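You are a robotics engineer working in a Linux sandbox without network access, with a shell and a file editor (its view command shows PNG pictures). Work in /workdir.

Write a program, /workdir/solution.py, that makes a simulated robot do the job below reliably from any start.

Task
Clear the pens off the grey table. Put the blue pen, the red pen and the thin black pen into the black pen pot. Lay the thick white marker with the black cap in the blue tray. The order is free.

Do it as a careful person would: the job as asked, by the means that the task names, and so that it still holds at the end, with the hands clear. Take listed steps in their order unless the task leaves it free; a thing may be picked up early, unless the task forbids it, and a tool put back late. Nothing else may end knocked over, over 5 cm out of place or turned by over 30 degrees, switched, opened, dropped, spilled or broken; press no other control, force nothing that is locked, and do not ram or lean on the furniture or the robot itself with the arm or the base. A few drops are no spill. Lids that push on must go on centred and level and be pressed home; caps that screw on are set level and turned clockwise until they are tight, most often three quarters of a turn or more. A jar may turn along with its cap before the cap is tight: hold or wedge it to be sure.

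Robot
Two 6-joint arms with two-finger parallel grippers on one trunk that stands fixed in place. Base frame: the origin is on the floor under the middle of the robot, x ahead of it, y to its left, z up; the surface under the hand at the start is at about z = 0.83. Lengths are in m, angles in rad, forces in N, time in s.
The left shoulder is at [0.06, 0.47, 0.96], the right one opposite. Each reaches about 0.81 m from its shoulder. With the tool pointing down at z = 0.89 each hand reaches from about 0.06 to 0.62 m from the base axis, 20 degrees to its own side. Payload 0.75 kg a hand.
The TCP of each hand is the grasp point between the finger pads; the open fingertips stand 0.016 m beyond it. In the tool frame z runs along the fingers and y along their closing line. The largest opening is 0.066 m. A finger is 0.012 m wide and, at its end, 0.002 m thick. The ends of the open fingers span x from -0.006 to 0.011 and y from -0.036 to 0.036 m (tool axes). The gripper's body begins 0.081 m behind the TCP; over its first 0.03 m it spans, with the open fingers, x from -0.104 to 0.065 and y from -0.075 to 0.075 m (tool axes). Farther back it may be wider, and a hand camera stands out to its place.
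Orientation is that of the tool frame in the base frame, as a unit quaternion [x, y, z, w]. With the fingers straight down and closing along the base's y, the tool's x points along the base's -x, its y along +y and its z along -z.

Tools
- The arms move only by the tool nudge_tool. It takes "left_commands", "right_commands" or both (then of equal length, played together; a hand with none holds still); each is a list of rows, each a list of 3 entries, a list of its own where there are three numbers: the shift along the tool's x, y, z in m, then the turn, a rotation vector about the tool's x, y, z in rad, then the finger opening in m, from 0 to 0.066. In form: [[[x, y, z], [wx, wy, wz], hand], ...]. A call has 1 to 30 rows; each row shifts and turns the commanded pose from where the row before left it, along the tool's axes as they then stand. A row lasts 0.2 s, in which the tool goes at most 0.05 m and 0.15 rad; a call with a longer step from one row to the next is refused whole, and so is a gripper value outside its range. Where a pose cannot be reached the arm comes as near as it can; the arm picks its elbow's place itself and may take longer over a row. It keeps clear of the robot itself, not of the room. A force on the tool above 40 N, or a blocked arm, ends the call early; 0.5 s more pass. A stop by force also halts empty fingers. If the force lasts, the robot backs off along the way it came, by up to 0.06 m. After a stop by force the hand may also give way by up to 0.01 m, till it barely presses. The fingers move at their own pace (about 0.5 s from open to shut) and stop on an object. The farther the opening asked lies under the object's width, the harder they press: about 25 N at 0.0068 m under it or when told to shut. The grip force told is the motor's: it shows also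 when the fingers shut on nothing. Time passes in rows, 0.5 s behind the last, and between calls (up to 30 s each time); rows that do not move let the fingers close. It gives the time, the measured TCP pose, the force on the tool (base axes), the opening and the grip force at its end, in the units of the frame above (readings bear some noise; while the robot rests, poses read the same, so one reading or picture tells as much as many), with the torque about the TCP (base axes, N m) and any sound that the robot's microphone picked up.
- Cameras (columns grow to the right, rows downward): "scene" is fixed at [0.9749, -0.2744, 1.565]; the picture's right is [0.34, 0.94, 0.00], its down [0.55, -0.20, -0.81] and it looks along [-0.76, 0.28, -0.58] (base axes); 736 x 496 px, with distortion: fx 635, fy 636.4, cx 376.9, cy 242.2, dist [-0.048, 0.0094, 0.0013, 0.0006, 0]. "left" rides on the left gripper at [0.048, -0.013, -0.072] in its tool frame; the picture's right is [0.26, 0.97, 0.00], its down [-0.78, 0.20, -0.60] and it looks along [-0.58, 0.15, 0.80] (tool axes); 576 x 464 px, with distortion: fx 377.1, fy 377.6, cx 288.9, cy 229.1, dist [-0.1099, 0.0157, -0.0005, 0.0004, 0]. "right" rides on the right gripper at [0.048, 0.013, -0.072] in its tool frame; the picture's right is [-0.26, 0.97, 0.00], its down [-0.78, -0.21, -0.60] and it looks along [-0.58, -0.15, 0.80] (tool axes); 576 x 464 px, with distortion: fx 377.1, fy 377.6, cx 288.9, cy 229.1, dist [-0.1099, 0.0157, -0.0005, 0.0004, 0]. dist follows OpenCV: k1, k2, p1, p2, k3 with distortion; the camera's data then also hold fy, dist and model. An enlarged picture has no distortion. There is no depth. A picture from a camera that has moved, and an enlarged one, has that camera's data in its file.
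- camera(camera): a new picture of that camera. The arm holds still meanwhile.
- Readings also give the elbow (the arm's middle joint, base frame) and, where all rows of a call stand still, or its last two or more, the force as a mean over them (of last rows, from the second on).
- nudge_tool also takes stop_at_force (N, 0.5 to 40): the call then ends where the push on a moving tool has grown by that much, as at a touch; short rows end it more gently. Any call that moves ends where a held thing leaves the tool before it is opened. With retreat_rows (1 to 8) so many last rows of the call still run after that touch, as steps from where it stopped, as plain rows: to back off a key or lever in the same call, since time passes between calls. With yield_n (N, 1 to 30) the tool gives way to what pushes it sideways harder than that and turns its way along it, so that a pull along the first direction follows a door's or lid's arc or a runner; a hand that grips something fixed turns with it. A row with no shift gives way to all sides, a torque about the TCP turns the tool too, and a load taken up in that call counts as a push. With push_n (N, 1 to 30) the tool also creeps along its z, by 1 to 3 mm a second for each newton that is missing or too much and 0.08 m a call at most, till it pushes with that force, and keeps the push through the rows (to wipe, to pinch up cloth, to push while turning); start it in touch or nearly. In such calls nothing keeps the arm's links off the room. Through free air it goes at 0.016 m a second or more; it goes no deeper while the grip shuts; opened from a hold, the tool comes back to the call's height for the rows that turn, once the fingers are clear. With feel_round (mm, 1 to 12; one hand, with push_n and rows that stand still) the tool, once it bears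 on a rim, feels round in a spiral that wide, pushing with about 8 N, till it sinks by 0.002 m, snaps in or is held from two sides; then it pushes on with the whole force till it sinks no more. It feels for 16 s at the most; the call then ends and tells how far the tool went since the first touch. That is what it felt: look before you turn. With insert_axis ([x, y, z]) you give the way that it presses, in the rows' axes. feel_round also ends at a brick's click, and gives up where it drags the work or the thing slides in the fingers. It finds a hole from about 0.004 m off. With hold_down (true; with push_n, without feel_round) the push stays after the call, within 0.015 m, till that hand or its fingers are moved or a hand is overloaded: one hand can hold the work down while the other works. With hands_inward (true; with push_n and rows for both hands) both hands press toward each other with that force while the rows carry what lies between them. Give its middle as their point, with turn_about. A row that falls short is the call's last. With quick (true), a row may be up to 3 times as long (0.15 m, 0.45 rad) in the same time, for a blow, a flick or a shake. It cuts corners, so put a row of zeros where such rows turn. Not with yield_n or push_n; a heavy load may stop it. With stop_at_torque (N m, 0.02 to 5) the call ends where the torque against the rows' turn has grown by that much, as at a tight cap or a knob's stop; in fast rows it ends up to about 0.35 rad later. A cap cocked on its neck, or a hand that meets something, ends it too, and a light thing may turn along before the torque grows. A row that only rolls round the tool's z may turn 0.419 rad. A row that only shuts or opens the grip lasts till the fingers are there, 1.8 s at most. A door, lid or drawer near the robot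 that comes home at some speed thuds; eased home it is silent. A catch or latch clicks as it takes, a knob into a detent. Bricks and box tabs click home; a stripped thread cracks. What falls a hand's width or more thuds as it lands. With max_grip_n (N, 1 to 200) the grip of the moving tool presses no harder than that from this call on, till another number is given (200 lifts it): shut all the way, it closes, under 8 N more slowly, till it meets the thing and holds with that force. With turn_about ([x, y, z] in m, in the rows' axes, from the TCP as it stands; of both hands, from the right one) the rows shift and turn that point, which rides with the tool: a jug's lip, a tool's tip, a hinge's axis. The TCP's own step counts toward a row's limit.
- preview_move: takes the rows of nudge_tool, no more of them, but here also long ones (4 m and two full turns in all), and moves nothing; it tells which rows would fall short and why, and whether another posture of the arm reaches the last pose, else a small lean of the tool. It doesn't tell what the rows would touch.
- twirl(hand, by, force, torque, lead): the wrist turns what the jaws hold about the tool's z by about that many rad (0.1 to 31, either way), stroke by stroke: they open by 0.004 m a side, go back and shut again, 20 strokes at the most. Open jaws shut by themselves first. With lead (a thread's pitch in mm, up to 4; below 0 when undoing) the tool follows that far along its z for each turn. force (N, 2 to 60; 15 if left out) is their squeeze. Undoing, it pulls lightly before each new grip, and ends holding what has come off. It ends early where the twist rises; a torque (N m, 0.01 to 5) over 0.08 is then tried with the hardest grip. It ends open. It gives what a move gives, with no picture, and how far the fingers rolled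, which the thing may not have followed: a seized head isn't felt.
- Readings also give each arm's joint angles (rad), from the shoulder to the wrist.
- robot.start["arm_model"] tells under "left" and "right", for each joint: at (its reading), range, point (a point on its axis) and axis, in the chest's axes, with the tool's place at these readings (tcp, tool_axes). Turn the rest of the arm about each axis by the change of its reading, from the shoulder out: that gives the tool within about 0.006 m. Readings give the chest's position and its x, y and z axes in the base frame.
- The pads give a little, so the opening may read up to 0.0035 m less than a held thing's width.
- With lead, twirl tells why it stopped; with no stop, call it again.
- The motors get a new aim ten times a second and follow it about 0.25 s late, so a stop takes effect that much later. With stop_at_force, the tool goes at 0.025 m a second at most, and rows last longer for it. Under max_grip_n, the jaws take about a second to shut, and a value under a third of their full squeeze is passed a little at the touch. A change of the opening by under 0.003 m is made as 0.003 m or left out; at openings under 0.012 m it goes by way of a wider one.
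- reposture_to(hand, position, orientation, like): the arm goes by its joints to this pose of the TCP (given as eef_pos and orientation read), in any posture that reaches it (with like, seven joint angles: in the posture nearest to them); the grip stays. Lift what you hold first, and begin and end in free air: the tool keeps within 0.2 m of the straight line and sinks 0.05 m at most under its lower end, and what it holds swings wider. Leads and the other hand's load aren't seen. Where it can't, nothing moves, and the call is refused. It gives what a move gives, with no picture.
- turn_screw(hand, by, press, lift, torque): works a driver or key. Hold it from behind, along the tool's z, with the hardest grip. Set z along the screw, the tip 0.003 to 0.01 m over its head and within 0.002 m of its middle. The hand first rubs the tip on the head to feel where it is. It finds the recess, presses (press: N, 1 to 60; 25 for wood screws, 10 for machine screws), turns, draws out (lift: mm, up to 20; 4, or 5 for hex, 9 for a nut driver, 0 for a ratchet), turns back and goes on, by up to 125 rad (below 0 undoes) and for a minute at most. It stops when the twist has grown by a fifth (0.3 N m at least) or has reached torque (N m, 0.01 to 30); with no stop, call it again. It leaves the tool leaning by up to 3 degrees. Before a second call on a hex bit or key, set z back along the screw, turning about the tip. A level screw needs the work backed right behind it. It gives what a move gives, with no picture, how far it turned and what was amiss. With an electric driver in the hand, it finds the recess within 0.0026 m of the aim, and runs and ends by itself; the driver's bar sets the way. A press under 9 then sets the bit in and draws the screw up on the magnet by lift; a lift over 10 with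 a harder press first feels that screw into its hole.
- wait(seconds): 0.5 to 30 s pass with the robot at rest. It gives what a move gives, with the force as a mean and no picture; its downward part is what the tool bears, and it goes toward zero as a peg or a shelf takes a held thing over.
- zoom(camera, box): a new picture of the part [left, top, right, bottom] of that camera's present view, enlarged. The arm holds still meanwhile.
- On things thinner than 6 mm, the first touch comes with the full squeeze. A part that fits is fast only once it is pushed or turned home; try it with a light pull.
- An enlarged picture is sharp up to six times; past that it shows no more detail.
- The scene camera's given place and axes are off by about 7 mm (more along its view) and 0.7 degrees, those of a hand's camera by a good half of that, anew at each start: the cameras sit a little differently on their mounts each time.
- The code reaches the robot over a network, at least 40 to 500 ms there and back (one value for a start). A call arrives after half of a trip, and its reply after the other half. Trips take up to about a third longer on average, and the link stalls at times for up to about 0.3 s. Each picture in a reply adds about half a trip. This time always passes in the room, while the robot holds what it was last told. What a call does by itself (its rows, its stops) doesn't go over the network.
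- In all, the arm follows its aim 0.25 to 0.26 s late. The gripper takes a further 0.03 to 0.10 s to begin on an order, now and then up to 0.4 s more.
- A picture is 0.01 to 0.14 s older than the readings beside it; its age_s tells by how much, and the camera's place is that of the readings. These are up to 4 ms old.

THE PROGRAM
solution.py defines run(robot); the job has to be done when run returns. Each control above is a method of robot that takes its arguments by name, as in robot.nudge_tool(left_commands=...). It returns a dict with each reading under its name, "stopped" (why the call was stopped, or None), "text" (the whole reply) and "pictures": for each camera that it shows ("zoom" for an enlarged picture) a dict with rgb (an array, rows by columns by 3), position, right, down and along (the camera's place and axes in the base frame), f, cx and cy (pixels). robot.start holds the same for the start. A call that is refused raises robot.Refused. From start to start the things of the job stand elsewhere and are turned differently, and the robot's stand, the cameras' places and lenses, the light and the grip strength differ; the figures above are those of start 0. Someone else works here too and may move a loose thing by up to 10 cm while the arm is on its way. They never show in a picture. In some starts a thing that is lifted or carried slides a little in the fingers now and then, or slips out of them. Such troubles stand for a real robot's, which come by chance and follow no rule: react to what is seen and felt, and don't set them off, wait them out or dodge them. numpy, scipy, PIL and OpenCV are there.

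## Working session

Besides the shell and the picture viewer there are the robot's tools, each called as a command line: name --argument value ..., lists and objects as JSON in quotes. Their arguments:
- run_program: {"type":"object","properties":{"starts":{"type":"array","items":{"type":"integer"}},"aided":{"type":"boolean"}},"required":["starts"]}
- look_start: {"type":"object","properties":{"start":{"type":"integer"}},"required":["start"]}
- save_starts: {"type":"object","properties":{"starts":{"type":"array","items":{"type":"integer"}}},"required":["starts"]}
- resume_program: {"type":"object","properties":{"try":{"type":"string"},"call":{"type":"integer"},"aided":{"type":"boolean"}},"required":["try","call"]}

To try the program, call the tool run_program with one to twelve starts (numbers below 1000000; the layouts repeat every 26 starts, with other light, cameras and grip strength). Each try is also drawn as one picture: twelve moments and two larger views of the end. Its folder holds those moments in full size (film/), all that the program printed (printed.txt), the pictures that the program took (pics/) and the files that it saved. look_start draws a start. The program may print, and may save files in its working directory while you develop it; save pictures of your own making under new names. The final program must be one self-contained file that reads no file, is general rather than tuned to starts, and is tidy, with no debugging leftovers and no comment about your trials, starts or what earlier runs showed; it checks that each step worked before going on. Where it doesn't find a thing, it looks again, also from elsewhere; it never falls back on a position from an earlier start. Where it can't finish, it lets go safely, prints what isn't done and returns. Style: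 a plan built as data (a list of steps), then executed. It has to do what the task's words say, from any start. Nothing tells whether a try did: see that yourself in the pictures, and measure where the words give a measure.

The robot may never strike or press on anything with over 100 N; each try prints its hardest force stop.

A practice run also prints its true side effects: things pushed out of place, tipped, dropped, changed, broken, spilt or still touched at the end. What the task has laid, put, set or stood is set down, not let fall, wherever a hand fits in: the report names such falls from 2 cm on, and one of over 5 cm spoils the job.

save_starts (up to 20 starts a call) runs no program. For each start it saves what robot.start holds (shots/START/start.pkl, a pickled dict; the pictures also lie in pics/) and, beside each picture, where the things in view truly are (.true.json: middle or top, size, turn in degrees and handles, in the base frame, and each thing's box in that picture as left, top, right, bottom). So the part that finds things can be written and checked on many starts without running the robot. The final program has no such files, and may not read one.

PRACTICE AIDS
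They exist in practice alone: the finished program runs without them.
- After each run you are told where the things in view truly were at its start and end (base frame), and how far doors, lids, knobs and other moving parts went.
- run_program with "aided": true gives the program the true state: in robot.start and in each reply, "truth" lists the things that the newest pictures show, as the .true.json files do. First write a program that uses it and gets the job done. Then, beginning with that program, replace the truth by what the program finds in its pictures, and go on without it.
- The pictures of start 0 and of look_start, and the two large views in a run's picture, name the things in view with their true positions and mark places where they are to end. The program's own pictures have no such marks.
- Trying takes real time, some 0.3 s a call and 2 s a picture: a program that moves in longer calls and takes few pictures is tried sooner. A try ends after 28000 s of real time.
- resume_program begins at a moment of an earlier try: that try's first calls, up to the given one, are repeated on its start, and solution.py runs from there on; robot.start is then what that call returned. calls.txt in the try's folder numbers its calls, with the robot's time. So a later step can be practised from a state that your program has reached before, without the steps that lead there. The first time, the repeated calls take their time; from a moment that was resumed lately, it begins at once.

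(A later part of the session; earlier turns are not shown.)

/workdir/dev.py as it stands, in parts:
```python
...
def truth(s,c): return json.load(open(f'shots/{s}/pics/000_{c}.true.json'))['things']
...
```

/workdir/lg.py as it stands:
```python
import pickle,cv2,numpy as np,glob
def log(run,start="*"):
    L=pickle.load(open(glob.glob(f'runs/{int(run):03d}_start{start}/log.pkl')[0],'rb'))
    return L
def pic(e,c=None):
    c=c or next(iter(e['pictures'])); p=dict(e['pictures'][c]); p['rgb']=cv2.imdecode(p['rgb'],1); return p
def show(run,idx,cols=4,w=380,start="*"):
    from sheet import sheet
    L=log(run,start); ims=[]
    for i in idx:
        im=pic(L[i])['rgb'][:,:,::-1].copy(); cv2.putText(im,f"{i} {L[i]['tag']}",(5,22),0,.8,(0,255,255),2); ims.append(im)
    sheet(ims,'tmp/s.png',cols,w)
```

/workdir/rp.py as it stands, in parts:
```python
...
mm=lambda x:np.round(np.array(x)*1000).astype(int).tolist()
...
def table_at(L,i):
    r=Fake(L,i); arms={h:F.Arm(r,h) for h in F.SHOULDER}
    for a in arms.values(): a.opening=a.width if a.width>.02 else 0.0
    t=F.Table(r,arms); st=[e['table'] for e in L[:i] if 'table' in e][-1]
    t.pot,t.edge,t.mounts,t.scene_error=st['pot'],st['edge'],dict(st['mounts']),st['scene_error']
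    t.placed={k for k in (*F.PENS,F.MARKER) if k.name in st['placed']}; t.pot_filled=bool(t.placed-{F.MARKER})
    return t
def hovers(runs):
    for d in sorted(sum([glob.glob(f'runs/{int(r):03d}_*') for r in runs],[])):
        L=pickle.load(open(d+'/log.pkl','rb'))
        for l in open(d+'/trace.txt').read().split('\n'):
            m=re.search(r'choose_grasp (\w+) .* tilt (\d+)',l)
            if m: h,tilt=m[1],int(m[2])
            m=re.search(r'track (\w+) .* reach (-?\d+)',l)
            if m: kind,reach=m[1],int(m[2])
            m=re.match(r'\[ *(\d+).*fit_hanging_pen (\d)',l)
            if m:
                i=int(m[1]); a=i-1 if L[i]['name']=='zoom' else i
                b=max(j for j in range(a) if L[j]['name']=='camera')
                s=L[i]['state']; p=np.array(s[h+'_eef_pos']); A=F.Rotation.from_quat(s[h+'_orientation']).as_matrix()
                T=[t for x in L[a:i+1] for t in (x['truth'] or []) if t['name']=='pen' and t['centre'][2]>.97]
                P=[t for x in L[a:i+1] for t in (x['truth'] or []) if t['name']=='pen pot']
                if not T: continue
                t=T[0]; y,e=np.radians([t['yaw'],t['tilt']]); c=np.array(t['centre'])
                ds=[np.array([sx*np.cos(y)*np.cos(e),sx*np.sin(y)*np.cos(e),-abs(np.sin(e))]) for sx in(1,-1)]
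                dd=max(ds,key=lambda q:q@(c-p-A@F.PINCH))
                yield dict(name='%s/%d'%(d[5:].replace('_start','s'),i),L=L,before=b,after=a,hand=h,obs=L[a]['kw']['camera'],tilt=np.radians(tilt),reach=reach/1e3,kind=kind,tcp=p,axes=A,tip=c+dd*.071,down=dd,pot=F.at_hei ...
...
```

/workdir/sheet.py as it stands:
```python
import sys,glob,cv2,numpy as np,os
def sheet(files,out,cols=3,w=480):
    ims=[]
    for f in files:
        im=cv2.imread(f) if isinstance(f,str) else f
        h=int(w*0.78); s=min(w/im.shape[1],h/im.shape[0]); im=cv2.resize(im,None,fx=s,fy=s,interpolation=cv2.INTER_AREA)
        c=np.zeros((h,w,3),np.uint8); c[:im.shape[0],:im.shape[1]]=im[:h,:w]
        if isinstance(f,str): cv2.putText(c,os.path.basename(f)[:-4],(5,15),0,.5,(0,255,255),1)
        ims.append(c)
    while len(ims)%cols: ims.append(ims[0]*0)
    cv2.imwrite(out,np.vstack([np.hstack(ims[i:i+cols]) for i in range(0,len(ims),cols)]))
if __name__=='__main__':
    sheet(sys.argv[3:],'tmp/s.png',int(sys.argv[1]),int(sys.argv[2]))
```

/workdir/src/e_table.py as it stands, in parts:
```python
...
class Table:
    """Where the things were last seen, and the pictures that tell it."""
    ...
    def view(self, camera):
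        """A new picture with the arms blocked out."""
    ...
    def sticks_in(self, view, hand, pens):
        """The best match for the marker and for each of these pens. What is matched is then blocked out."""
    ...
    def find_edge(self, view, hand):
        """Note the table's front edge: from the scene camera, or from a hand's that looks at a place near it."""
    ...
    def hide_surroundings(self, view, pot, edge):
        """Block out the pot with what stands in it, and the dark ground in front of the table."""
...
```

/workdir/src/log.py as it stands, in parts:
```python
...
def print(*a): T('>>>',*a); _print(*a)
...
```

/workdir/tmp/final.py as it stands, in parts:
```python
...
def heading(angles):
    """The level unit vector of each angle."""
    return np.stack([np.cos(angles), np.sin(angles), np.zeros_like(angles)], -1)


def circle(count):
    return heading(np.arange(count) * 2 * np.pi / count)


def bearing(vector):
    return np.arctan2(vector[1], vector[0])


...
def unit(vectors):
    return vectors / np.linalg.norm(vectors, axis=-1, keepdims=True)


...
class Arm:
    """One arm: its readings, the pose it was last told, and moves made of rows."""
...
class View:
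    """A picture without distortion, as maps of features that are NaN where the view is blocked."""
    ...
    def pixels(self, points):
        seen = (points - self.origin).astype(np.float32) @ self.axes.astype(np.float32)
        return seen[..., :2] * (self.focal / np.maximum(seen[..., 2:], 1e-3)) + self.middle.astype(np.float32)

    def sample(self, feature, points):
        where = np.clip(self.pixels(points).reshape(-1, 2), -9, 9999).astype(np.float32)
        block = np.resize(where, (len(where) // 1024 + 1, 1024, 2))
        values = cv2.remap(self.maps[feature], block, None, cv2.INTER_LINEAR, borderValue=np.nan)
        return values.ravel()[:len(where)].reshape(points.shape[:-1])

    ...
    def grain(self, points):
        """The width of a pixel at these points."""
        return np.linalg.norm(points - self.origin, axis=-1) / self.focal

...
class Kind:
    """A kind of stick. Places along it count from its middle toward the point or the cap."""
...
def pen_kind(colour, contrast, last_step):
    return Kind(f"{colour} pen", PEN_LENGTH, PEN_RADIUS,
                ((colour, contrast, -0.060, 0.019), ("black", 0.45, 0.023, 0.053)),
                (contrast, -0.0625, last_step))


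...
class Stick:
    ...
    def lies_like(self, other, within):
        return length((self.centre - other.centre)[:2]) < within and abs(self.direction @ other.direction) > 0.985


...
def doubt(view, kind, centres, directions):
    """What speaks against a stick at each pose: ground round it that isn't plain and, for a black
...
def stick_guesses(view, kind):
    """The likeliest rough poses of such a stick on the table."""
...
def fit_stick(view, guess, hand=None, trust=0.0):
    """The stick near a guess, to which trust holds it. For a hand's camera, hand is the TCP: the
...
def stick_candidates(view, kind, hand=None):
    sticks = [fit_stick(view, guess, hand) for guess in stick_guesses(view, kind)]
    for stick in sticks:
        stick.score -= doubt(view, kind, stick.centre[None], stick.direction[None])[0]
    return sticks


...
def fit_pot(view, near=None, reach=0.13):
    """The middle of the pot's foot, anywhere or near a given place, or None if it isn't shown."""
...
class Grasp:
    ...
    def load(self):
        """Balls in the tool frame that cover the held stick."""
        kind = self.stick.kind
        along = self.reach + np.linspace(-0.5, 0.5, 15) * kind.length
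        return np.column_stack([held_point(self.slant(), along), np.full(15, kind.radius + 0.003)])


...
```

View /workdir/tmp/s1.png

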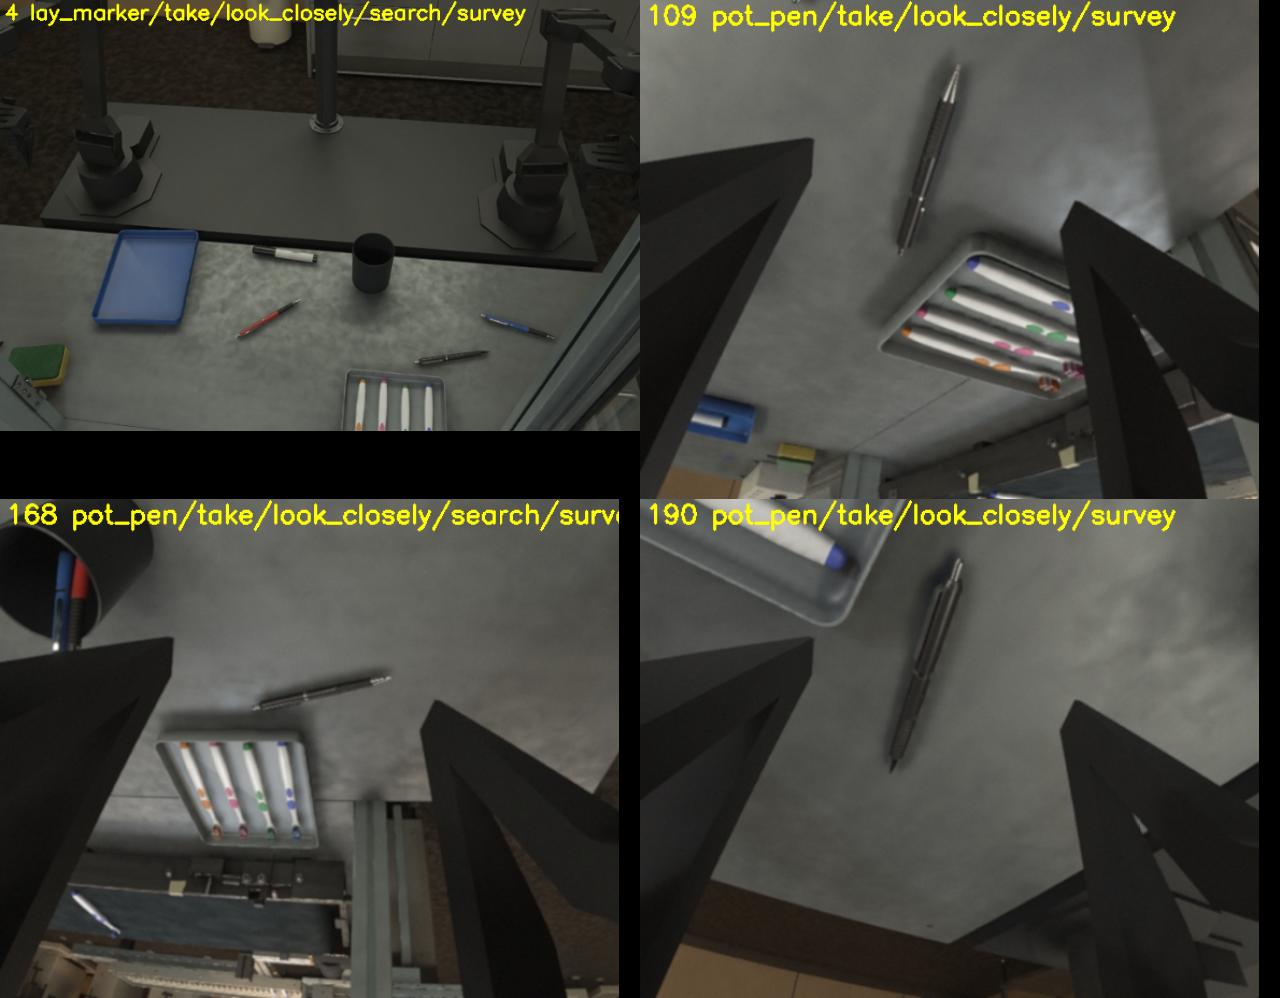

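View /workdir/tmp/s.png

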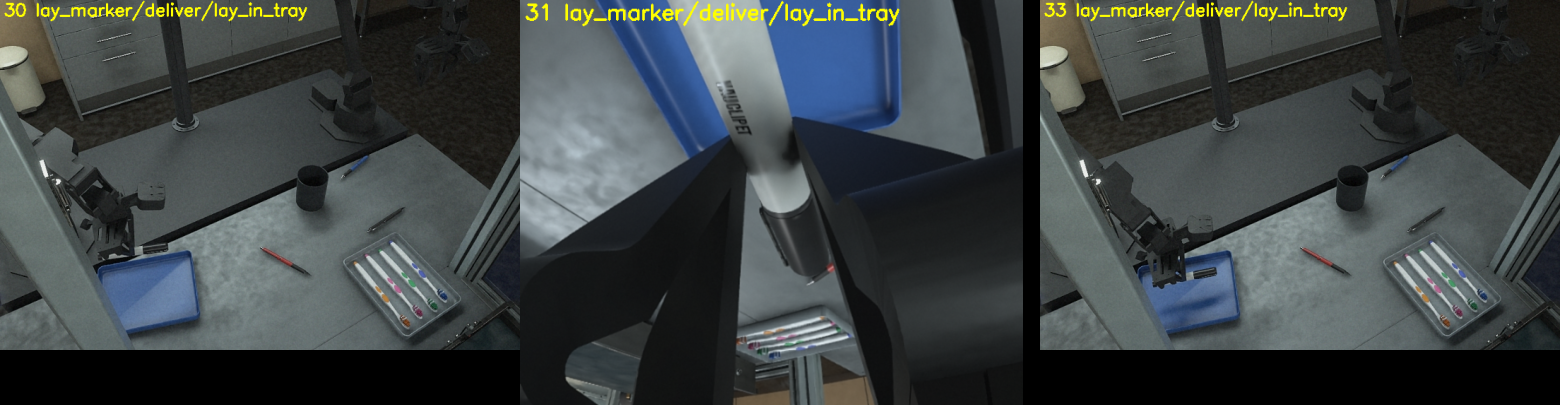

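```bash
cd /workdir && python3 - <<'E'
from rp import *
L=pickle.load(open('runs/014_start27/log.pkl','rb'))
print([t for t in L[4]['truth'] if t['name']=='pen'])
for i in (4,109,168,170,172,180,190):
    t=table_at(L,i) if i>4 else table_at(L,4); cam=L[i]['kw']['camera']; v=t.view(cam); hand=t.arms[cam].tcp if cam!='scene' else None
    t.hide_surroundings(v,t.pot,t.find_edge(v,hand))
    C=F.stick_candidates(v,F.BLACK_PEN,hand); C.sort(key=lambda s:-s.score)
    print(i,cam,[(mm(s.centre),int(np.degrees(F.bearing(s.direction))),round(s.score,2),round(float(F.doubt(v,s.kind,s.centre[None],s.direction[None])[0]),2)) for s in C[:3]])
E
```

```text
[{'name': 'pen', 'centre': [0.347, 0.418, 0.835], 'size': [0.142, 0.012, 0.01], 'yaw': 75.0, 'tilt': 0, 'foot_top_z': [0.83, 0.84]}, {'name': 'pen', 'centre': [0.421, 0.293, 0.835], 'size': [0.142, 0.012, 0.01], 'yaw': 104.0, 'tilt': 0, 'foot_top_z': [0.83, 0.84]}, {'name': 'pen', 'centre': [0.375, -0.048, 0.835], 'size': [0.142, 0.012, 0.01], 'yaw': 131.0, 'tilt': 0, 'foot_top_z': [0.83, 0.84]}]
4 scene [([371, -52, 835], 133, np.float64(0.69), 0.0), ([375, -57, 835], -46, np.float64(0.68), 0.0), ([222, -38, 835], 85, np.float64(0.65), 0.11)]
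109 left [([656, 348, 823], -17, np.float32(0.35), 0.1), ([406, 312, 840], 103, np.float32(0.33), 0.12), ([414, 286, 827], -77, np.float32(0.32), 0.13)]
168 left [([433, 299, 818], 100, np.float64(0.41), 0.27), ([434, 299, 816], 99, np.float64(0.41), 0.27), ([434, 292, 818], -80, np.float64(0.36), 0.28)]
170 left [([476, 365, 812], -70, np.float64(0.39), 0.14), ([467, 368, 820], 102, np.float64(0.37), 0.14), ([471, 328, 820], 87, np.float64(0.34), 0.14)]
172 left [([444, 299, 819], 99, np.float64(0.38), 0.35), ([448, 291, 815], -80, np.float64(0.33), 0.36), ([448, 292, 816], -81, np.float64(0.33), 0.36)]
180 left [([576, 196, 838], -62, np.float64(0.25), 0.2), ([425, 309, 832], -83, np.float64(0.19), 0.14), ([643, 324, 841], -28, np.float64(0.17), 0.09)]
190 left [([422, 301, 836], 102, np.float32(0.58), 0.04), ([423, 295, 836], -77, np.float32(0.57), 0.05), ([429, 288, 843], -72, np.float32(0.42), 0.04)]
```

```bash
cd /workdir && cat > mk.py <<'E'
"""dataset of survey views with the black pen's truth -> tmp/bk/*.pkl (views with red/blue/marker hidden)"""
from rp import *
import os
os.makedirs('tmp/bk',exist_ok=True)
for d in sorted(sum([glob.glob(f'runs/{int(r):03d}_*') for r in sys.argv[1:]],[])):
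    L=pickle.load(open(d+'/log.pkl','rb')); nscene=0
    for i,e in enumerate(L):
        if e['name']=='camera' and e['tag'].endswith('survey') and 'table' in e:
            cam=e['kw']['camera']; last=cam=='scene' and not any(x['name']=='camera' for x in L[i+1:])
            if cam=='scene':
                nscene+=1
                if nscene!=2 and not last: continue
            if not any('table' in x for x in L[:i]): continue
            out='tmp/bk/%s_%03d.pkl'%(d[5:].replace('_start','s'),i)
            if os.path.exists(out): continue
            t=table_at(L,i); v=t.view(cam); hand=t.arms[cam].tcp if cam!='scene' else None
            t.pot=e['table']['pot']; t.hide_surroundings(v,t.pot,t.find_edge(v,hand))
            seen=t.sticks_in(v,hand,[k for k in (F.RED_PEN,F.BLUE_PEN) if k not in t.placed])
            T=[x for x in e['truth'] if x['name']=='pen' and x['centre'][2]<.845]
            if not T and not e['truth']: continue
            # black = lying pen that isn't red/blue by colour
            black=None
            for x in T:
                c=np.array(x['centre']); dd=F.heading(np.radians(x['yaw']))
                known=[(n,s) for n,s in e['table']['sticks'].items() if n!='marker' and np.linalg.norm((s[0]-c)[:2])<.06 and abs(s[1]@dd)>.95]
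                if any(n=='black pen' for n,_ in known) or not known and not any(np.linalg.norm((s.centre-c)[:2])<.07 and abs(s.direction@dd)>.95 for s in seen.values()): black=(c,dd)
            v.maps={'black':v.maps['black'].astype(np.float16),'white':v.maps['white'].astype(np.float16)}; v.colour=None
            pickle.dump(dict(view=v,hand=hand,black=black,cam=cam,tag=e['tag'],others=[(np.array(x['centre']),F.heading(np.radians(x['yaw']))) for x in T]),open(out,'wb'))
E
(python3 mk.py 9 10 11 13 &  python3 mk.py 12 14; wait) 2>&1 | tail -5; ls tmp/bk | wc -l; du -sh tmp/bk
```

```text
409
518M	tmp/bk
```

```bash
cd /workdir && cat > be.py <<'E'
from rp import *
from multiprocessing import Pool
def load(f):
    D=pickle.load(open(f,'rb')); v=D['view']; v.maps={k:m.astype(np.float32) for k,m in v.maps.items()}; D['name']=f[7:-4]; return D
def visible(D):
    if D['black'] is None: return 0
    c,d=D['black']; return np.isfinite(D['view'].sample('black',c+np.linspace(-.07,.07,15)[:,None]*d)).mean()
def one(f):
    D=load(f); v=D['view']; C=F.stick_candidates(v,F.BLACK_PEN,D['hand']); tr=fa=-1; ts=fs=None
    def like(s,c,d):
        c2=v.origin+(s.centre-v.origin)*(.835-v.origin[2])/(s.centre[2]-v.origin[2]); o=(c2-c)*[1,1,0]
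        return abs(s.direction@d)>.97 and np.linalg.norm(o)<.035+.06*min(np.linalg.norm(c-v.origin),.5)
    for s in C:
        if D['black'] is not None and like(s,*D['black']):
            if s.score>tr: tr,ts=s.score,s
        elif not any(like(s,*o) for o in D['others']) and s.score>fa: fa,fs=s.score,s
    dist=np.linalg.norm(D['black'][0]-v.origin) if D['black'] is not None else 0
    return dict(name=D['name'],cam=D['cam'],vis=visible(D),dist=dist,tr=float(tr),fa=float(fa),ts=ts,fs=fs)
def evaluate(label,files=None,detail=8):
    files=files or sorted(glob.glob('tmp/bk/*.pkl'))
    with Pool(2) as p: R=p.map(one,files,4)
    print('==',label)
    for grp,sel in (('scene',lambda r:r['cam']=='scene'),('hand',lambda r:r['cam']!='scene')):
        G=[r for r in R if sel(r)]
        T=sorted([r for r in G if r['vis']>.85 and (grp=='scene' or r['dist']<.5)],key=lambda r:r['tr']); Fa=sorted(G,key=lambda r:-r['fa'])
        if not T: continue
        print(grp,'true n',len(T),'q10/50',np.round(np.percentile([r['tr'] for r in T],[10,50]),2),' '.join('%s:%.2f'%(r['name'][1:],r['tr']) for r in T[:detail]))
        print(grp,'false n',len(G),'q90/50',np.round(np.percentile([r['fa'] for r in G],[90,50]),2),' '.join('%s:%.2f'%(r['name'][1:],r['fa']) for r in Fa[:detail]))
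    return R
if __name__=='__main__':
    R=evaluate('base',detail=14); pickle.dump(R,open('tmp/be.pkl','wb'))
E
export OMP_NUM_THREADS=1 OPENBLAS_NUM_THREADS=1; time python3 be.py
```

```text
== base
scene true n 36 q10/50 [0.61 0.77] 11s14_004:0.51 14s27_004:0.54 14s27_304:0.57 13s0_004:0.59 11s12_004:0.63 13s10_004:0.65 14s30_004:0.67 09s1_004:0.68 12s21_004:0.68 12s23_004:0.69 14s26_004:0.70 09s4_004:0.70 11s17_004:0.71 10s7_004:0.71
scene false n 78 q90/50 [0.42 0.32] 10s6_221:0.56 11s12_004:0.55 11s12_222:0.54 12s22_004:0.49 13s22_004:0.49 10s6_004:0.46 14s29_233:0.43 14s29_004:0.42 13s22_234:0.41 10s5_004:0.40 10s7_004:0.40 10s7_262:0.40 13s10_004:0.39 12s23_238:0.39
hand true n 77 q10/50 [0.29 0.64] 14s31_207:-1.00 14s27_180:0.21 14s27_208:0.21 14s27_291:0.21 10s5_166:0.25 14s27_260:0.27 10s5_177:0.29 14s27_212:0.29 14s27_238:0.29 14s27_184:0.30 14s27_234:0.31 14s27_270:0.31 14s27_295:0.32 14s27_109:0.32
hand false n 331 q90/50 [0.43 0.33] 13s24_006:0.81 13s25_006:0.76 13s25_103:0.73 13s0_099:0.67 09s1_006:0.66 12s21_006:0.61 14s31_110:0.57 14s30_045:0.56 10s5_108:0.55 12s19_006:0.53 11s16_056:0.51 14s27_270:0.50 10s7_058:0.50 14s32_009:0.50
real	2m38.936s
user	4m58.591s
sys	0m13.115s
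```

```bash
cd /workdir && cat > bs.py <<'E'
from be import *
from sheet import sheet
def crop(name,s,txt,r=0.11):
    run,rest=name.split('s'); st,i=rest.split('_'); L=pickle.load(open(f'runs/{run}_start{st}/log.pkl','rb')); v=F.View(pic(L[int(i)])); 
    D=load('tmp/bk/'+name+'.pkl'); v.origin=D['view'].origin
    im=np.nan_to_num(np.exp(v.colour)-10).clip(0,255).astype(np.uint8)[:,:,::-1]
    c,d=s; p=v.pixels(c[None])[0]; h=r/v.grain(c[None])[0]; k=100/h
    M=np.array([[k,0,100-k*p[0]],[0,k,100-k*p[1]]]); im=cv2.warpAffine(im,M,(200,200),flags=cv2.INTER_CUBIC)
    for e in(-1,1):
        q=v.pixels((c+e*.071*d)[None])[0]; cv2.circle(im,tuple(int(x) for x in M@[*q,1]),3,(0,255,0),1)
    cv2.putText(im,name[1:]+' '+txt,(2,12),0,.42,(0,255,255),1); return im
def show(R,n=12):
    Fa=sorted(R,key=lambda r:-r['fa'])[:2*n]; T=sorted([r for r in R if r['vis']>.85 and (r['cam']=='scene' or r['dist']<.5) and ('s27' not in r['name'] or int(r['name'][-3:])<192)],key=lambda r:r['tr'])[:n]
    ims=[crop(r['name'],(r['fs'].centre,r['fs'].direction),'F%.2f'%r['fa']) for r in Fa]
    ims+=[crop(r['name'],(r['ts'].centre,r['ts'].direction) if r['ts'] else load('tmp/bk/'+r['name']+'.pkl')['black'],'T%.2f'%r['tr']) for r in T]
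    cv2.imwrite('tmp/s.png',np.vstack([np.hstack(ims[i:i+6]) for i in range(0,len(ims),6)]))
if __name__=='__main__': show(pickle.load(open('tmp/be.pkl','rb')))
E
python3 bs.py
```

```text
(no output)
```

View /workdir/tmp/s.png

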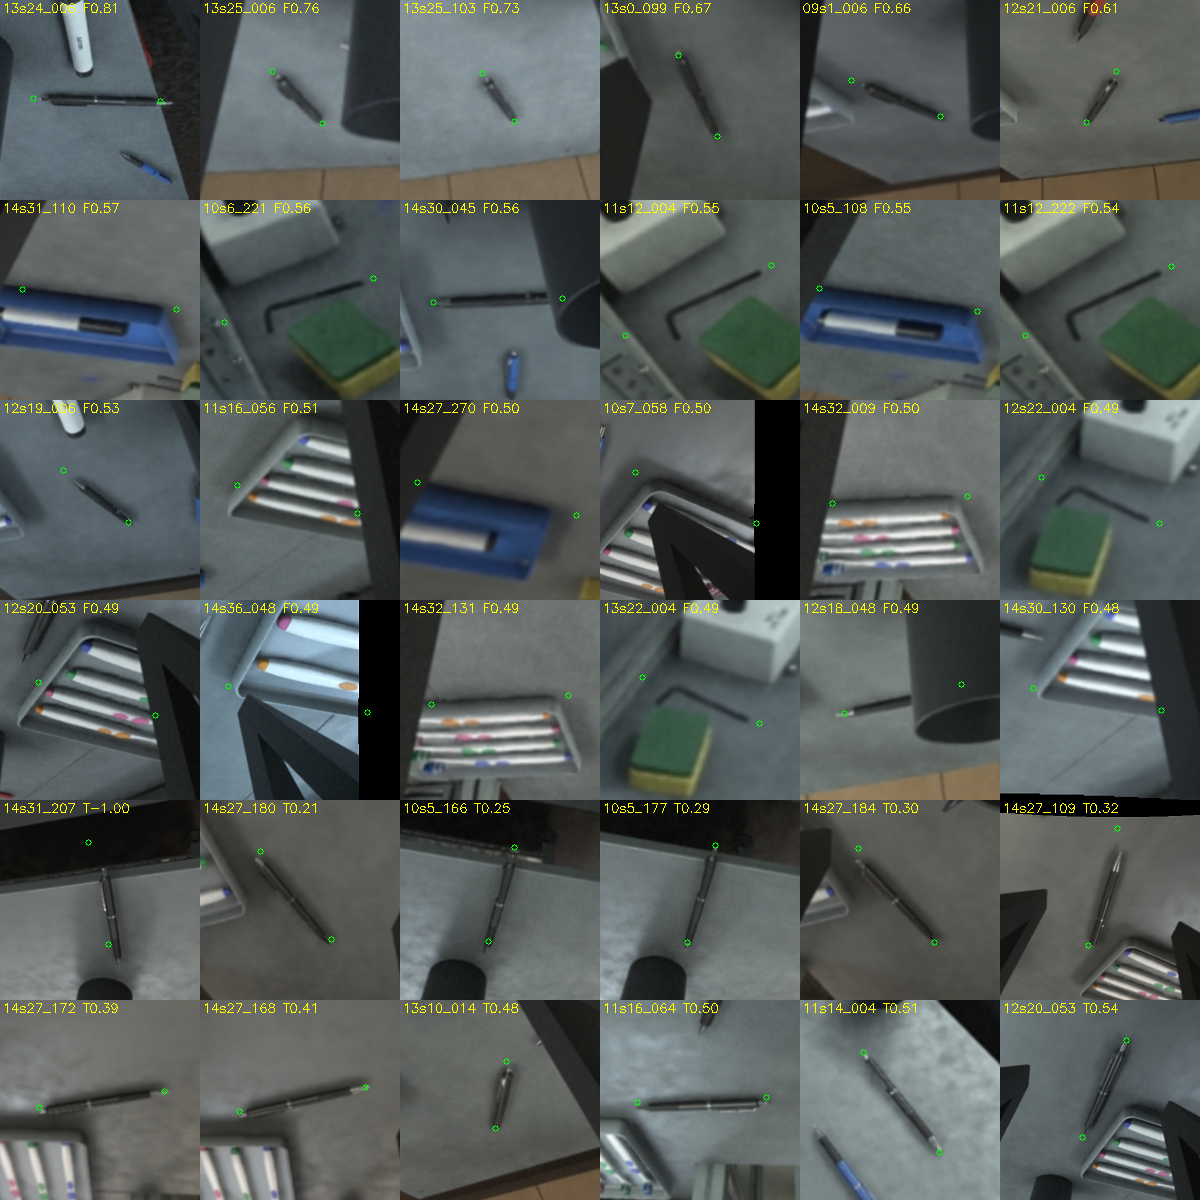

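save_starts --starts '[1000,1001,1002,1003,1004,1005,1006,1007,1008,1009,1010,1011,1012,1013,1014,1015,1016,1017,1018,1019]'

```text
shots/1000: start.pkl, pics/000_scene.true.json, pics/000_right.true.json, pics/000_left.true.json
shots/1001: start.pkl, pics/000_scene.true.json, pics/000_right.true.json, pics/000_left.true.json
shots/1002: start.pkl, pics/000_scene.true.json, pics/000_right.true.json, pics/000_left.true.json
shots/1003: start.pkl, pics/000_scene.true.json, pics/000_right.true.json, pics/000_left.true.json
shots/1004: start.pkl, pics/000_scene.true.json, pics/000_right.true.json, pics/000_left.true.json
shots/1005: start.pkl, pics/000_scene.true.json, pics/000_right.true.json, pics/000_left.true.json
shots/1006: start.pkl, pics/000_scene.true.json, pics/000_right.true.json, pics/000_left.true.json
shots/1007: start.pkl, pics/000_scene.true.json, pics/000_right.true.json, pics/000_left.true.json
shots/1008: start.pkl, pics/000_scene.true.json, pics/000_right.true.json, pics/000_left.true.json
shots/1009: start.pkl, pics/000_scene.true.json, pics/000_right.true.json, pics/000_left.true.json
shots/1010: start.pkl, pics/000_scene.true.json, pics/000_right.true.json, pics/000_left.true.json
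shots/1011: start.pkl, pics/000_scene.true.json, pics/000_right.true.json, pics/000_left.true.json
shots/1012: start.pkl, pics/000_scene.true.json, pics/000_right.true.json, pics/000_left.true.json
shots/1013: start.pkl, pics/000_scene.true.json, pics/000_right.true.json, pics/000_left.true.json
shots/1014: start.pkl, pics/000_scene.true.json, pics/000_right.true.json, pics/000_left.true.json
shots/1015: start.pkl, pics/000_scene.true.json, pics/000_right.true.json, pics/000_left.true.json
shots/1016: start.pkl, pics/000_scene.true.json, pics/000_right.true.json, pics/000_left.true.json
shots/1017: start.pkl, pics/000_scene.true.json, pics/000_right.true.json, pics/000_left.true.json
shots/1018: start.pkl, pics/000_scene.true.json, pics/000_right.true.json, pics/000_left.true.json
shots/1019: start.pkl, pics/000_scene.true.json, pics/000_right.true.json, pics/000_left.true.json
```

```bash
cd /workdir && ls shots | wc -l; ls -R shots/3 | head -20; cat vt.py | head -40; df -h . | tail -1; free -g | head -2
```

```text
60
shots/3:
pics
start.pkl

shots/3/pics:
000_left.json
000_left.png
000_left.true.json
000_right.json
000_right.png
000_right.true.json
000_scene.json
000_scene.png
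000_scene.true.json
import time,json,pickle,sys
exec(''.join(open(f'src/{n}.py').read() for n in('a_base','b_arm','c_drive','d_see')))
from dev import load,truth
from feas import layout
class Fake: pass
def arms_of(state):
    f=Fake(); f.start=state; A={h:Arm(f,h) for h in SHOULDER}
    for a in A.values(): a.opening=a.width
    return A
def hide_fingers(v,a):
    for side in(1,-1):
        c=finger_corners(a.width,side); c=np.vstack([c,c[4:]*[1.15,1,0]+[0,0,-.06]]); v.hide(a.tcp+c@a.axes.T,6)
def mkview(p,cam,state,cal=True):
    v=View(p); A=arms_of(state)
    for h,a in A.items():
        if h==cam:
            if cal and a.width>.024: v.cal=camera_offset(v,a); v.origin=v.origin+a.axes@v.cal[0]
            hide_fingers(v,a)
        elif cal: v.hide_balls(a.balls())
    return v,A
def canvas(v):
    im=np.nan_to_num(np.exp(v.colour)-10)[:,:,::-1]*1.3; im[np.isnan(v.maps['red'])]*=[1,.6,1]
    return np.ascontiguousarray(np.clip(im,0,255).astype(np.uint8))
def poly(im,v,P,col,closed=True): cv2.polylines(im,[(v.pixels(np.array(P))*16).astype(np.int32)],closed,col,1,cv2.LINE_AA,4)
def draw_stick(im,v,s,col=(0,255,0)):
    w=unit(np.cross(s.direction,s.centre-v.origin))*s.kind.radius; u=s.direction; c=s.centre
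    a,b=(-.063,.054) if s.kind!=MARKER else(-.0675,.0675)
    poly(im,v,[c+u*a+w,c+u*b+w,c+u*s.kind.length/2,c+u*b-w,c+u*a-w],col)
def draw_pot(im,v,f):
    for z in(0,POT_HEIGHT): poly(im,v,f+UP*z+circle(32)*POT_RADIUS,(0,255,255))
if __name__=='__main__':
  for s in range(int(sys.argv[1]),int(sys.argv[2])):
    d=load(s); v,A=mkview(d['pictures']['scene'],'scene',d); L=layout(s%26); t0=time.time()
    get=lambda n:[t for t in L if t['name']==n]
    f,sc=fit_pot(v); out=f"{s:2d} pot {sc:.2f} {length((f-get('pen pot')[0]['centre'])[:2])*1000:3.0f}"
    tr,sc=fit_tray(v); t=get('blue tray')[0]; out+=f" tray {sc:.2f} {length(tr[:2]-t.get('centre',t.get('top'))[:2])*1000:3.0f} {(np.degrees(tr[2])-t['yaw'])%180-90:3.0f}"
    v.hide_cylinder(f,.041,.927); E=front_edge(v)
    v.edge=E; v.hide(np.vstack([E,E-[.25,0,0]]),2,['black'])
    T=dict(zip((BLUE_PEN,BLACK_PEN,RED_PEN,MARKER),get('pen')+get('marker pen')))
    for k in (MARKER,RED_PEN,BLUE_PEN,BLACK_PEN):
/dev/vda        252G  4.9G   77G   7% /
               total        used        free      shared  buff/cache   available
Mem:               3           0           3           0           0           3
```

save_starts --starts '[1020,1021,1022,1023,1024,1025,1026,1027,1028,1029,1030,1031,1032,1033,1034,1035,1036,1037,1038,1039]'

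```text
shots/1020: start.pkl, pics/000_scene.true.json, pics/000_right.true.json, pics/000_left.true.json
shots/1021: start.pkl, pics/000_scene.true.json, pics/000_right.true.json, pics/000_left.true.json
shots/1022: start.pkl, pics/000_scene.true.json, pics/000_right.true.json, pics/000_left.true.json
shots/1023: start.pkl, pics/000_scene.true.json, pics/000_right.true.json, pics/000_left.true.json
shots/1024: start.pkl, pics/000_scene.true.json, pics/000_right.true.json, pics/000_left.true.json
shots/1025: start.pkl, pics/000_scene.true.json, pics/000_right.true.json, pics/000_left.true.json
shots/1026: start.pkl, pics/000_scene.true.json, pics/000_right.true.json, pics/000_left.true.json
shots/1027: start.pkl, pics/000_scene.true.json, pics/000_right.true.json, pics/000_left.true.json
shots/1028: start.pkl, pics/000_scene.true.json, pics/000_right.true.json, pics/000_left.true.json
shots/1029: start.pkl, pics/000_scene.true.json, pics/000_right.true.json, pics/000_left.true.json
shots/1030: start.pkl, pics/000_scene.true.json, pics/000_right.true.json, pics/000_left.true.json
shots/1031: start.pkl, pics/000_scene.true.json, pics/000_right.true.json, pics/000_left.true.json
shots/1032: start.pkl, pics/000_scene.true.json, pics/000_right.true.json, pics/000_left.true.json
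shots/1033: start.pkl, pics/000_scene.true.json, pics/000_right.true.json, pics/000_left.true.json
shots/1034: start.pkl, pics/000_scene.true.json, pics/000_right.true.json, pics/000_left.true.json
shots/1035: start.pkl, pics/000_scene.true.json, pics/000_right.true.json, pics/000_left.true.json
shots/1036: start.pkl, pics/000_scene.true.json, pics/000_right.true.json, pics/000_left.true.json
shots/1037: start.pkl, pics/000_scene.true.json, pics/000_right.true.json, pics/000_left.true.json
shots/1038: start.pkl, pics/000_scene.true.json, pics/000_right.true.json, pics/000_left.true.json
shots/1039: start.pkl, pics/000_scene.true.json, pics/000_right.true.json, pics/000_left.true.json
```

save_starts --starts '[1040,1041,1042,1043,1044,1045,1046,1047,1048,1049,1050,1051,1052,1053,1054,1055,1056,1057,1058,1059]'

```text
shots/1040: start.pkl, pics/000_scene.true.json, pics/000_right.true.json, pics/000_left.true.json
shots/1041: start.pkl, pics/000_scene.true.json, pics/000_right.true.json, pics/000_left.true.json
shots/1042: start.pkl, pics/000_scene.true.json, pics/000_right.true.json, pics/000_left.true.json
shots/1043: start.pkl, pics/000_scene.true.json, pics/000_right.true.json, pics/000_left.true.json
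shots/1044: start.pkl, pics/000_scene.true.json, pics/000_right.true.json, pics/000_left.true.json
shots/1045: start.pkl, pics/000_scene.true.json, pics/000_right.true.json, pics/000_left.true.json
shots/1046: start.pkl, pics/000_scene.true.json, pics/000_right.true.json, pics/000_left.true.json
shots/1047: start.pkl, pics/000_scene.true.json, pics/000_right.true.json, pics/000_left.true.json
shots/1048: start.pkl, pics/000_scene.true.json, pics/000_right.true.json, pics/000_left.true.json
shots/1049: start.pkl, pics/000_scene.true.json, pics/000_right.true.json, pics/000_left.true.json
shots/1050: start.pkl, pics/000_scene.true.json, pics/000_right.true.json, pics/000_left.true.json
shots/1051: start.pkl, pics/000_scene.true.json, pics/000_right.true.json, pics/000_left.true.json
shots/1052: start.pkl, pics/000_scene.true.json, pics/000_right.true.json, pics/000_left.true.json
shots/1053: start.pkl, pics/000_scene.true.json, pics/000_right.true.json, pics/000_left.true.json
shots/1054: start.pkl, pics/000_scene.true.json, pics/000_right.true.json, pics/000_left.true.json
shots/1055: start.pkl, pics/000_scene.true.json, pics/000_right.true.json, pics/000_left.true.json
shots/1056: start.pkl, pics/000_scene.true.json, pics/000_right.true.json, pics/000_left.true.json
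shots/1057: start.pkl, pics/000_scene.true.json, pics/000_right.true.json, pics/000_left.true.json
shots/1058: start.pkl, pics/000_scene.true.json, pics/000_right.true.json, pics/000_left.true.json
shots/1059: start.pkl, pics/000_scene.true.json, pics/000_right.true.json, pics/000_left.true.json
```

```bash
cd /workdir && cat dev.py | head -30; sed -n 1,14p feas.py
```

```text
import pickle,json,cv2,numpy as np
from scipy.spatial.transform import Rotation as Rot
from scipy.optimize import least_squares
def load(s): return pickle.load(open(f'shots/{s}/start.pkl','rb'))
def truth(s,c): return json.load(open(f'shots/{s}/pics/000_{c}.true.json'))['things']
def camR(p): return np.stack([p['right'],p['down'],p['along']],1).astype(float)
def proj(p,X,R=None,t=None):
    R=camR(p) if R is None else R; t=np.array(p['position']) if t is None else t
    q=(np.asarray(X)-t)@R; x=q[...,0]/q[...,2]; y=q[...,1]/q[...,2]
    k1,k2,p1,p2,k3=p.get('dist',np.zeros(5)); r2=x*x+y*y; g=1+k1*r2+k2*r2*r2+k3*r2**3
    xd=x*g+2*p1*x*y+p2*(r2+2*x*x); yd=y*g+p1*(r2+2*y*y)+2*p2*x*y
    return np.stack([p['f']*xd+p['cx'],p.get('fy',p['f'])*yd+p['cy']],-1)
A=np.linspace(0,2*np.pi,24,endpoint=False)
def shape(t):
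    if 'centre' not in t or 'yaw' not in t: return None
    c=np.array(t['centre']); y=np.radians(t['yaw']); u=np.array([np.cos(y),np.sin(y),0]); v=np.array([-u[1],u[0],0]); z=np.array([0,0,1.])
    if t.get('tilt',0)>3: return None
    ring=lambda s,r:[c+u*s+r*(v*np.cos(a)+z*np.sin(a)) for a in A]
    if t['name']=='pen': return np.array(ring(.071,.002)+ring(-.071,.002)+ring(.058,.005)+ring(-.058,.005))
    if t['name']=='marker pen': return np.array(ring(.0675,.008)+ring(-.0675,.008))
    if t['name']=='pen pot': return np.array([c+z*h+.039*(u*np.cos(a)+v*np.sin(a)) for a in A for h in(-.048,.047)])
    if t['name'] in('blue tray','grey tray'):
        r=.012
        return np.array([c+z*h+u*(i*(.085-r)+r*np.cos(a))+v*(j*(.1075-r)+r*np.sin(a)) for a in A for h in(-.011,.011) for i in(-1,1) for j in(-1,1)])
def fitcam(p,things,W,H,sp=0.02,sr=0.1):
    obs=[(shape(t),np.array(t['box'],float)) for t in things if 'box' in t and shape(t) is not None]
    R0=camR(p); t0=np.array(p['position'],float)
    def f(x):
        R=Rot.from_rotvec(x[:3]).as_matrix()@R0; r=[]
        for X,b in obs:
exec(open('src/a_base.py').read()+open('src/b_arm.py').read())
import json,pickle
def layout(s):
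    T={}
    for k in (s,s+26):
      try:
        for c in ('scene','left','right'):
          for t in json.load(open(f'shots/{k}/pics/000_{c}.true.json'))['things']:
            if 'yaw' in t: T[(t['name'],tuple(np.round(t.get('centre',t.get('top'))[:2],3)))]=t
      except FileNotFoundError: pass
    return list(T.values())
if __name__=='__main__':
  rng=np.random.default_rng(0); r=np.radians
  bad=0;n=0
```

```bash
cd /workdir && cat > mk2.py <<'E'
from rp import *
import os,json
from dev import load,truth
P={}
for s in list(range(40))+list(range(1000,1060)):
    T=[t for t in truth(s,'scene') if t['name']=='pen']
    if len(T)==3: P[s%26]=[(np.array(t['centre']),F.heading(np.radians(t['yaw']))) for t in T]
assert len(P)==26
def one(s):
    d=load(s)
    for cam in ('scene','left','right'):
        class R:
            start=d
            def camera(self,camera): return d
        r=R(); arms={h:F.Arm(r,h) for h in F.SHOULDER}; t=F.Table(r,arms)
        if cam=='scene':
            v=t.view(cam); hand=None; pot=F.fit_pot(v); t.pot=pot; e=t.find_edge(v,None); edge=t.edge
        else:
            v=t.view(cam); hand=arms[cam].tcp; t.edge=edge; t.pot=pot; p=F.fit_pot(v,pot) if pot is not None else None
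            if p is not None: t.pot=p
            e=t.find_edge(v,hand)
        t.hide_surroundings(v,t.pot,e); seen=t.sticks_in(v,hand,[F.RED_PEN,F.BLUE_PEN])
        v.maps={'black':v.maps['black'].astype(np.float16),'white':v.maps['white'].astype(np.float16)}; v.colour=None
        pickle.dump(dict(view=v,hand=hand,black=P[s%26][1],cam=cam,tag='start',others=P[s%26],seen={k.name:x for k,x in seen.items()},pot=t.pot),open(f'tmp/bk/shot{s}_{cam}.pkl','wb'))
from multiprocessing import Pool
with Pool(2) as p: p.map(one,list(range(40))+list(range(1000,1060)))
# relabel run views
for d in sorted(glob.glob('runs/0*')):
    fs=glob.glob('tmp/bk/%s_*.pkl'%d[5:].replace('_start','s'))
    if not fs: continue
    L=pickle.load(open(d+'/log.pkl','rb')); s=int(d.split('start')[1])
    for f in fs:
        i=int(f[-7:-4]); D=pickle.load(open(f,'rb'))
        T=[(np.array(x['centre']),F.heading(np.radians(x['yaw']))) for e in L[max(0,i-6):i+7] for x in (e['truth'] or []) if x['name']=='pen' and x['centre'][2]<.845]
        D['others']=T
        if D['black'] is None and any(np.linalg.norm(c-P[s%26][1][0])<.003 for c,_ in T): D['black']=P[s%26][1]
        pickle.dump(D,open(f,'wb'))
E
export OMP_NUM_THREADS=1 OPENBLAS_NUM_THREADS=1; time python3 mk2.py; ls tmp/bk | wc -l
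```

```text
709
real	6m46.029s
user	12m5.092s
sys	0m41.025s
```

```bash
cd /workdir && cat > bp.py <<'E'
from be import *
K=F.pen_kind('black',0.3,0.056); K=F.Kind(K.name,K.length,K.radius,(K.sections[0],('black',0.3,0.023,0.053)),K.steps); F.BLACK_PEN=K
_d=F.doubt; F.doubt=lambda *a:0.6*_d(*a)
S=np.arange(-28,29)*.004; U=np.arange(-32,33)*.001
def like(v,s,c,d):
    c2=v.origin+(s.centre-v.origin)*(.835-v.origin[2])/(s.centre[2]-v.origin[2]); o=(c2-c)*[1,1,0]; r=np.linalg.norm(c-v.origin)
    return abs(s.direction@d)>.96 and np.linalg.norm(o)<(.055 if v.origin[2]>1.3 else .03+.16*r)
def cands(f):
    D=load(f); v=D['view']; out=[]; C=sorted([F.fit_stick(v,g,D['hand']) for g in F.stick_guesses(v,K)],key=lambda s:-s.score); kept=[]
    for s in C:
        if any(s.lies_like(k,.015) for k in kept): continue
        kept.append(s)
        lab=1 if D['black'] is not None and like(v,s,*D['black']) else -1 if any(like(v,s,*o) for o in D['others']) else 0
        ac=F.unit(np.cross(s.direction,s.centre-v.origin)); P=s.centre+S[:,None,None]*s.direction+U[None,:,None]*ac
        out.append(dict(name=D['name'],cam=D['cam'],lab=lab,s=(s.centre,s.direction),score=float(s.score),doubt=float(_d(v,K,s.centre[None],s.direction[None])[0]),patch=v.sample('black',P).astype(np.float16),grain=float(v.grain(s.centre)),origin=v.origin))
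    return dict(name=D['name'],cam=D['cam'],vis=visible(D),dist=np.linalg.norm(D['black'][0]-v.origin) if D['black'] is not None else 0,C=out)
if __name__=='__main__':
    with Pool(2) as p: R=p.map(cands,sorted(glob.glob('tmp/bk/*.pkl')),4)
    pickle.dump(R,open('tmp/bp.pkl','wb'))
E
export OMP_NUM_THREADS=1 OPENBLAS_NUM_THREADS=1; time python3 bp.py; python3 - <<'E'
import pickle,numpy as np,cv2
R=pickle.load(open('/workdir/tmp/bp.pkl','rb'))
G=[r for r in R if r['vis']>.85 and (r['cam']=='scene' or r['dist']<.5)]
T=[max([c for c in r['C'] if c['lab']==1],key=lambda c:c['score'],default=None) for r in G]
print(len(G),'missing',[r['name'] for r,t in zip(G,T) if t is None]); T=[t for t in T if t]
Fa=[c for r in R for c in r['C'] if c['lab']==0]; print(len(Fa))
T.sort(key=lambda c:c['score']-c['doubt']); Fa.sort(key=lambda c:c['doubt']-c['score'])
def im(c):
    p=c['patch'].astype(np.float32); q=np.clip(128-(p-np.nanmedian(p))*200,0,255); I=np.dstack([np.nan_to_num(q)]*3); I[np.isnan(p)]=(90,0,0)
    I=cv2.resize(I.astype(np.uint8),(100,170),interpolation=cv2.INTER_LINEAR); cv2.putText(I,c['name'].replace('shot','')[:12],(1,10),0,.36,(0,255,255),1); cv2.putText(I,'%.2f-%.2f'%(c['score'],c['doubt']),(1,166),0,.4,(0,255,255),1); I[:,-1]=255; return I
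T=[c for c in T if 's27' not in c['name'] or int(c['name'][-3:])<192]
ims=[im(c) for c in T[:36]]+[im(c) for c in Fa[:36]]
cv2.imwrite('/workdir/tmp/s.png',np.vstack([np.hstack(ims[i:i+12]) for i in range(0,72,12)]))
E
```

```text
267 missing ['shot1023_scene', 'shot1034_scene', 'shot1047_scene']
2590
real	5m10.948s
user	9m25.671s
sys	0m40.591s
```

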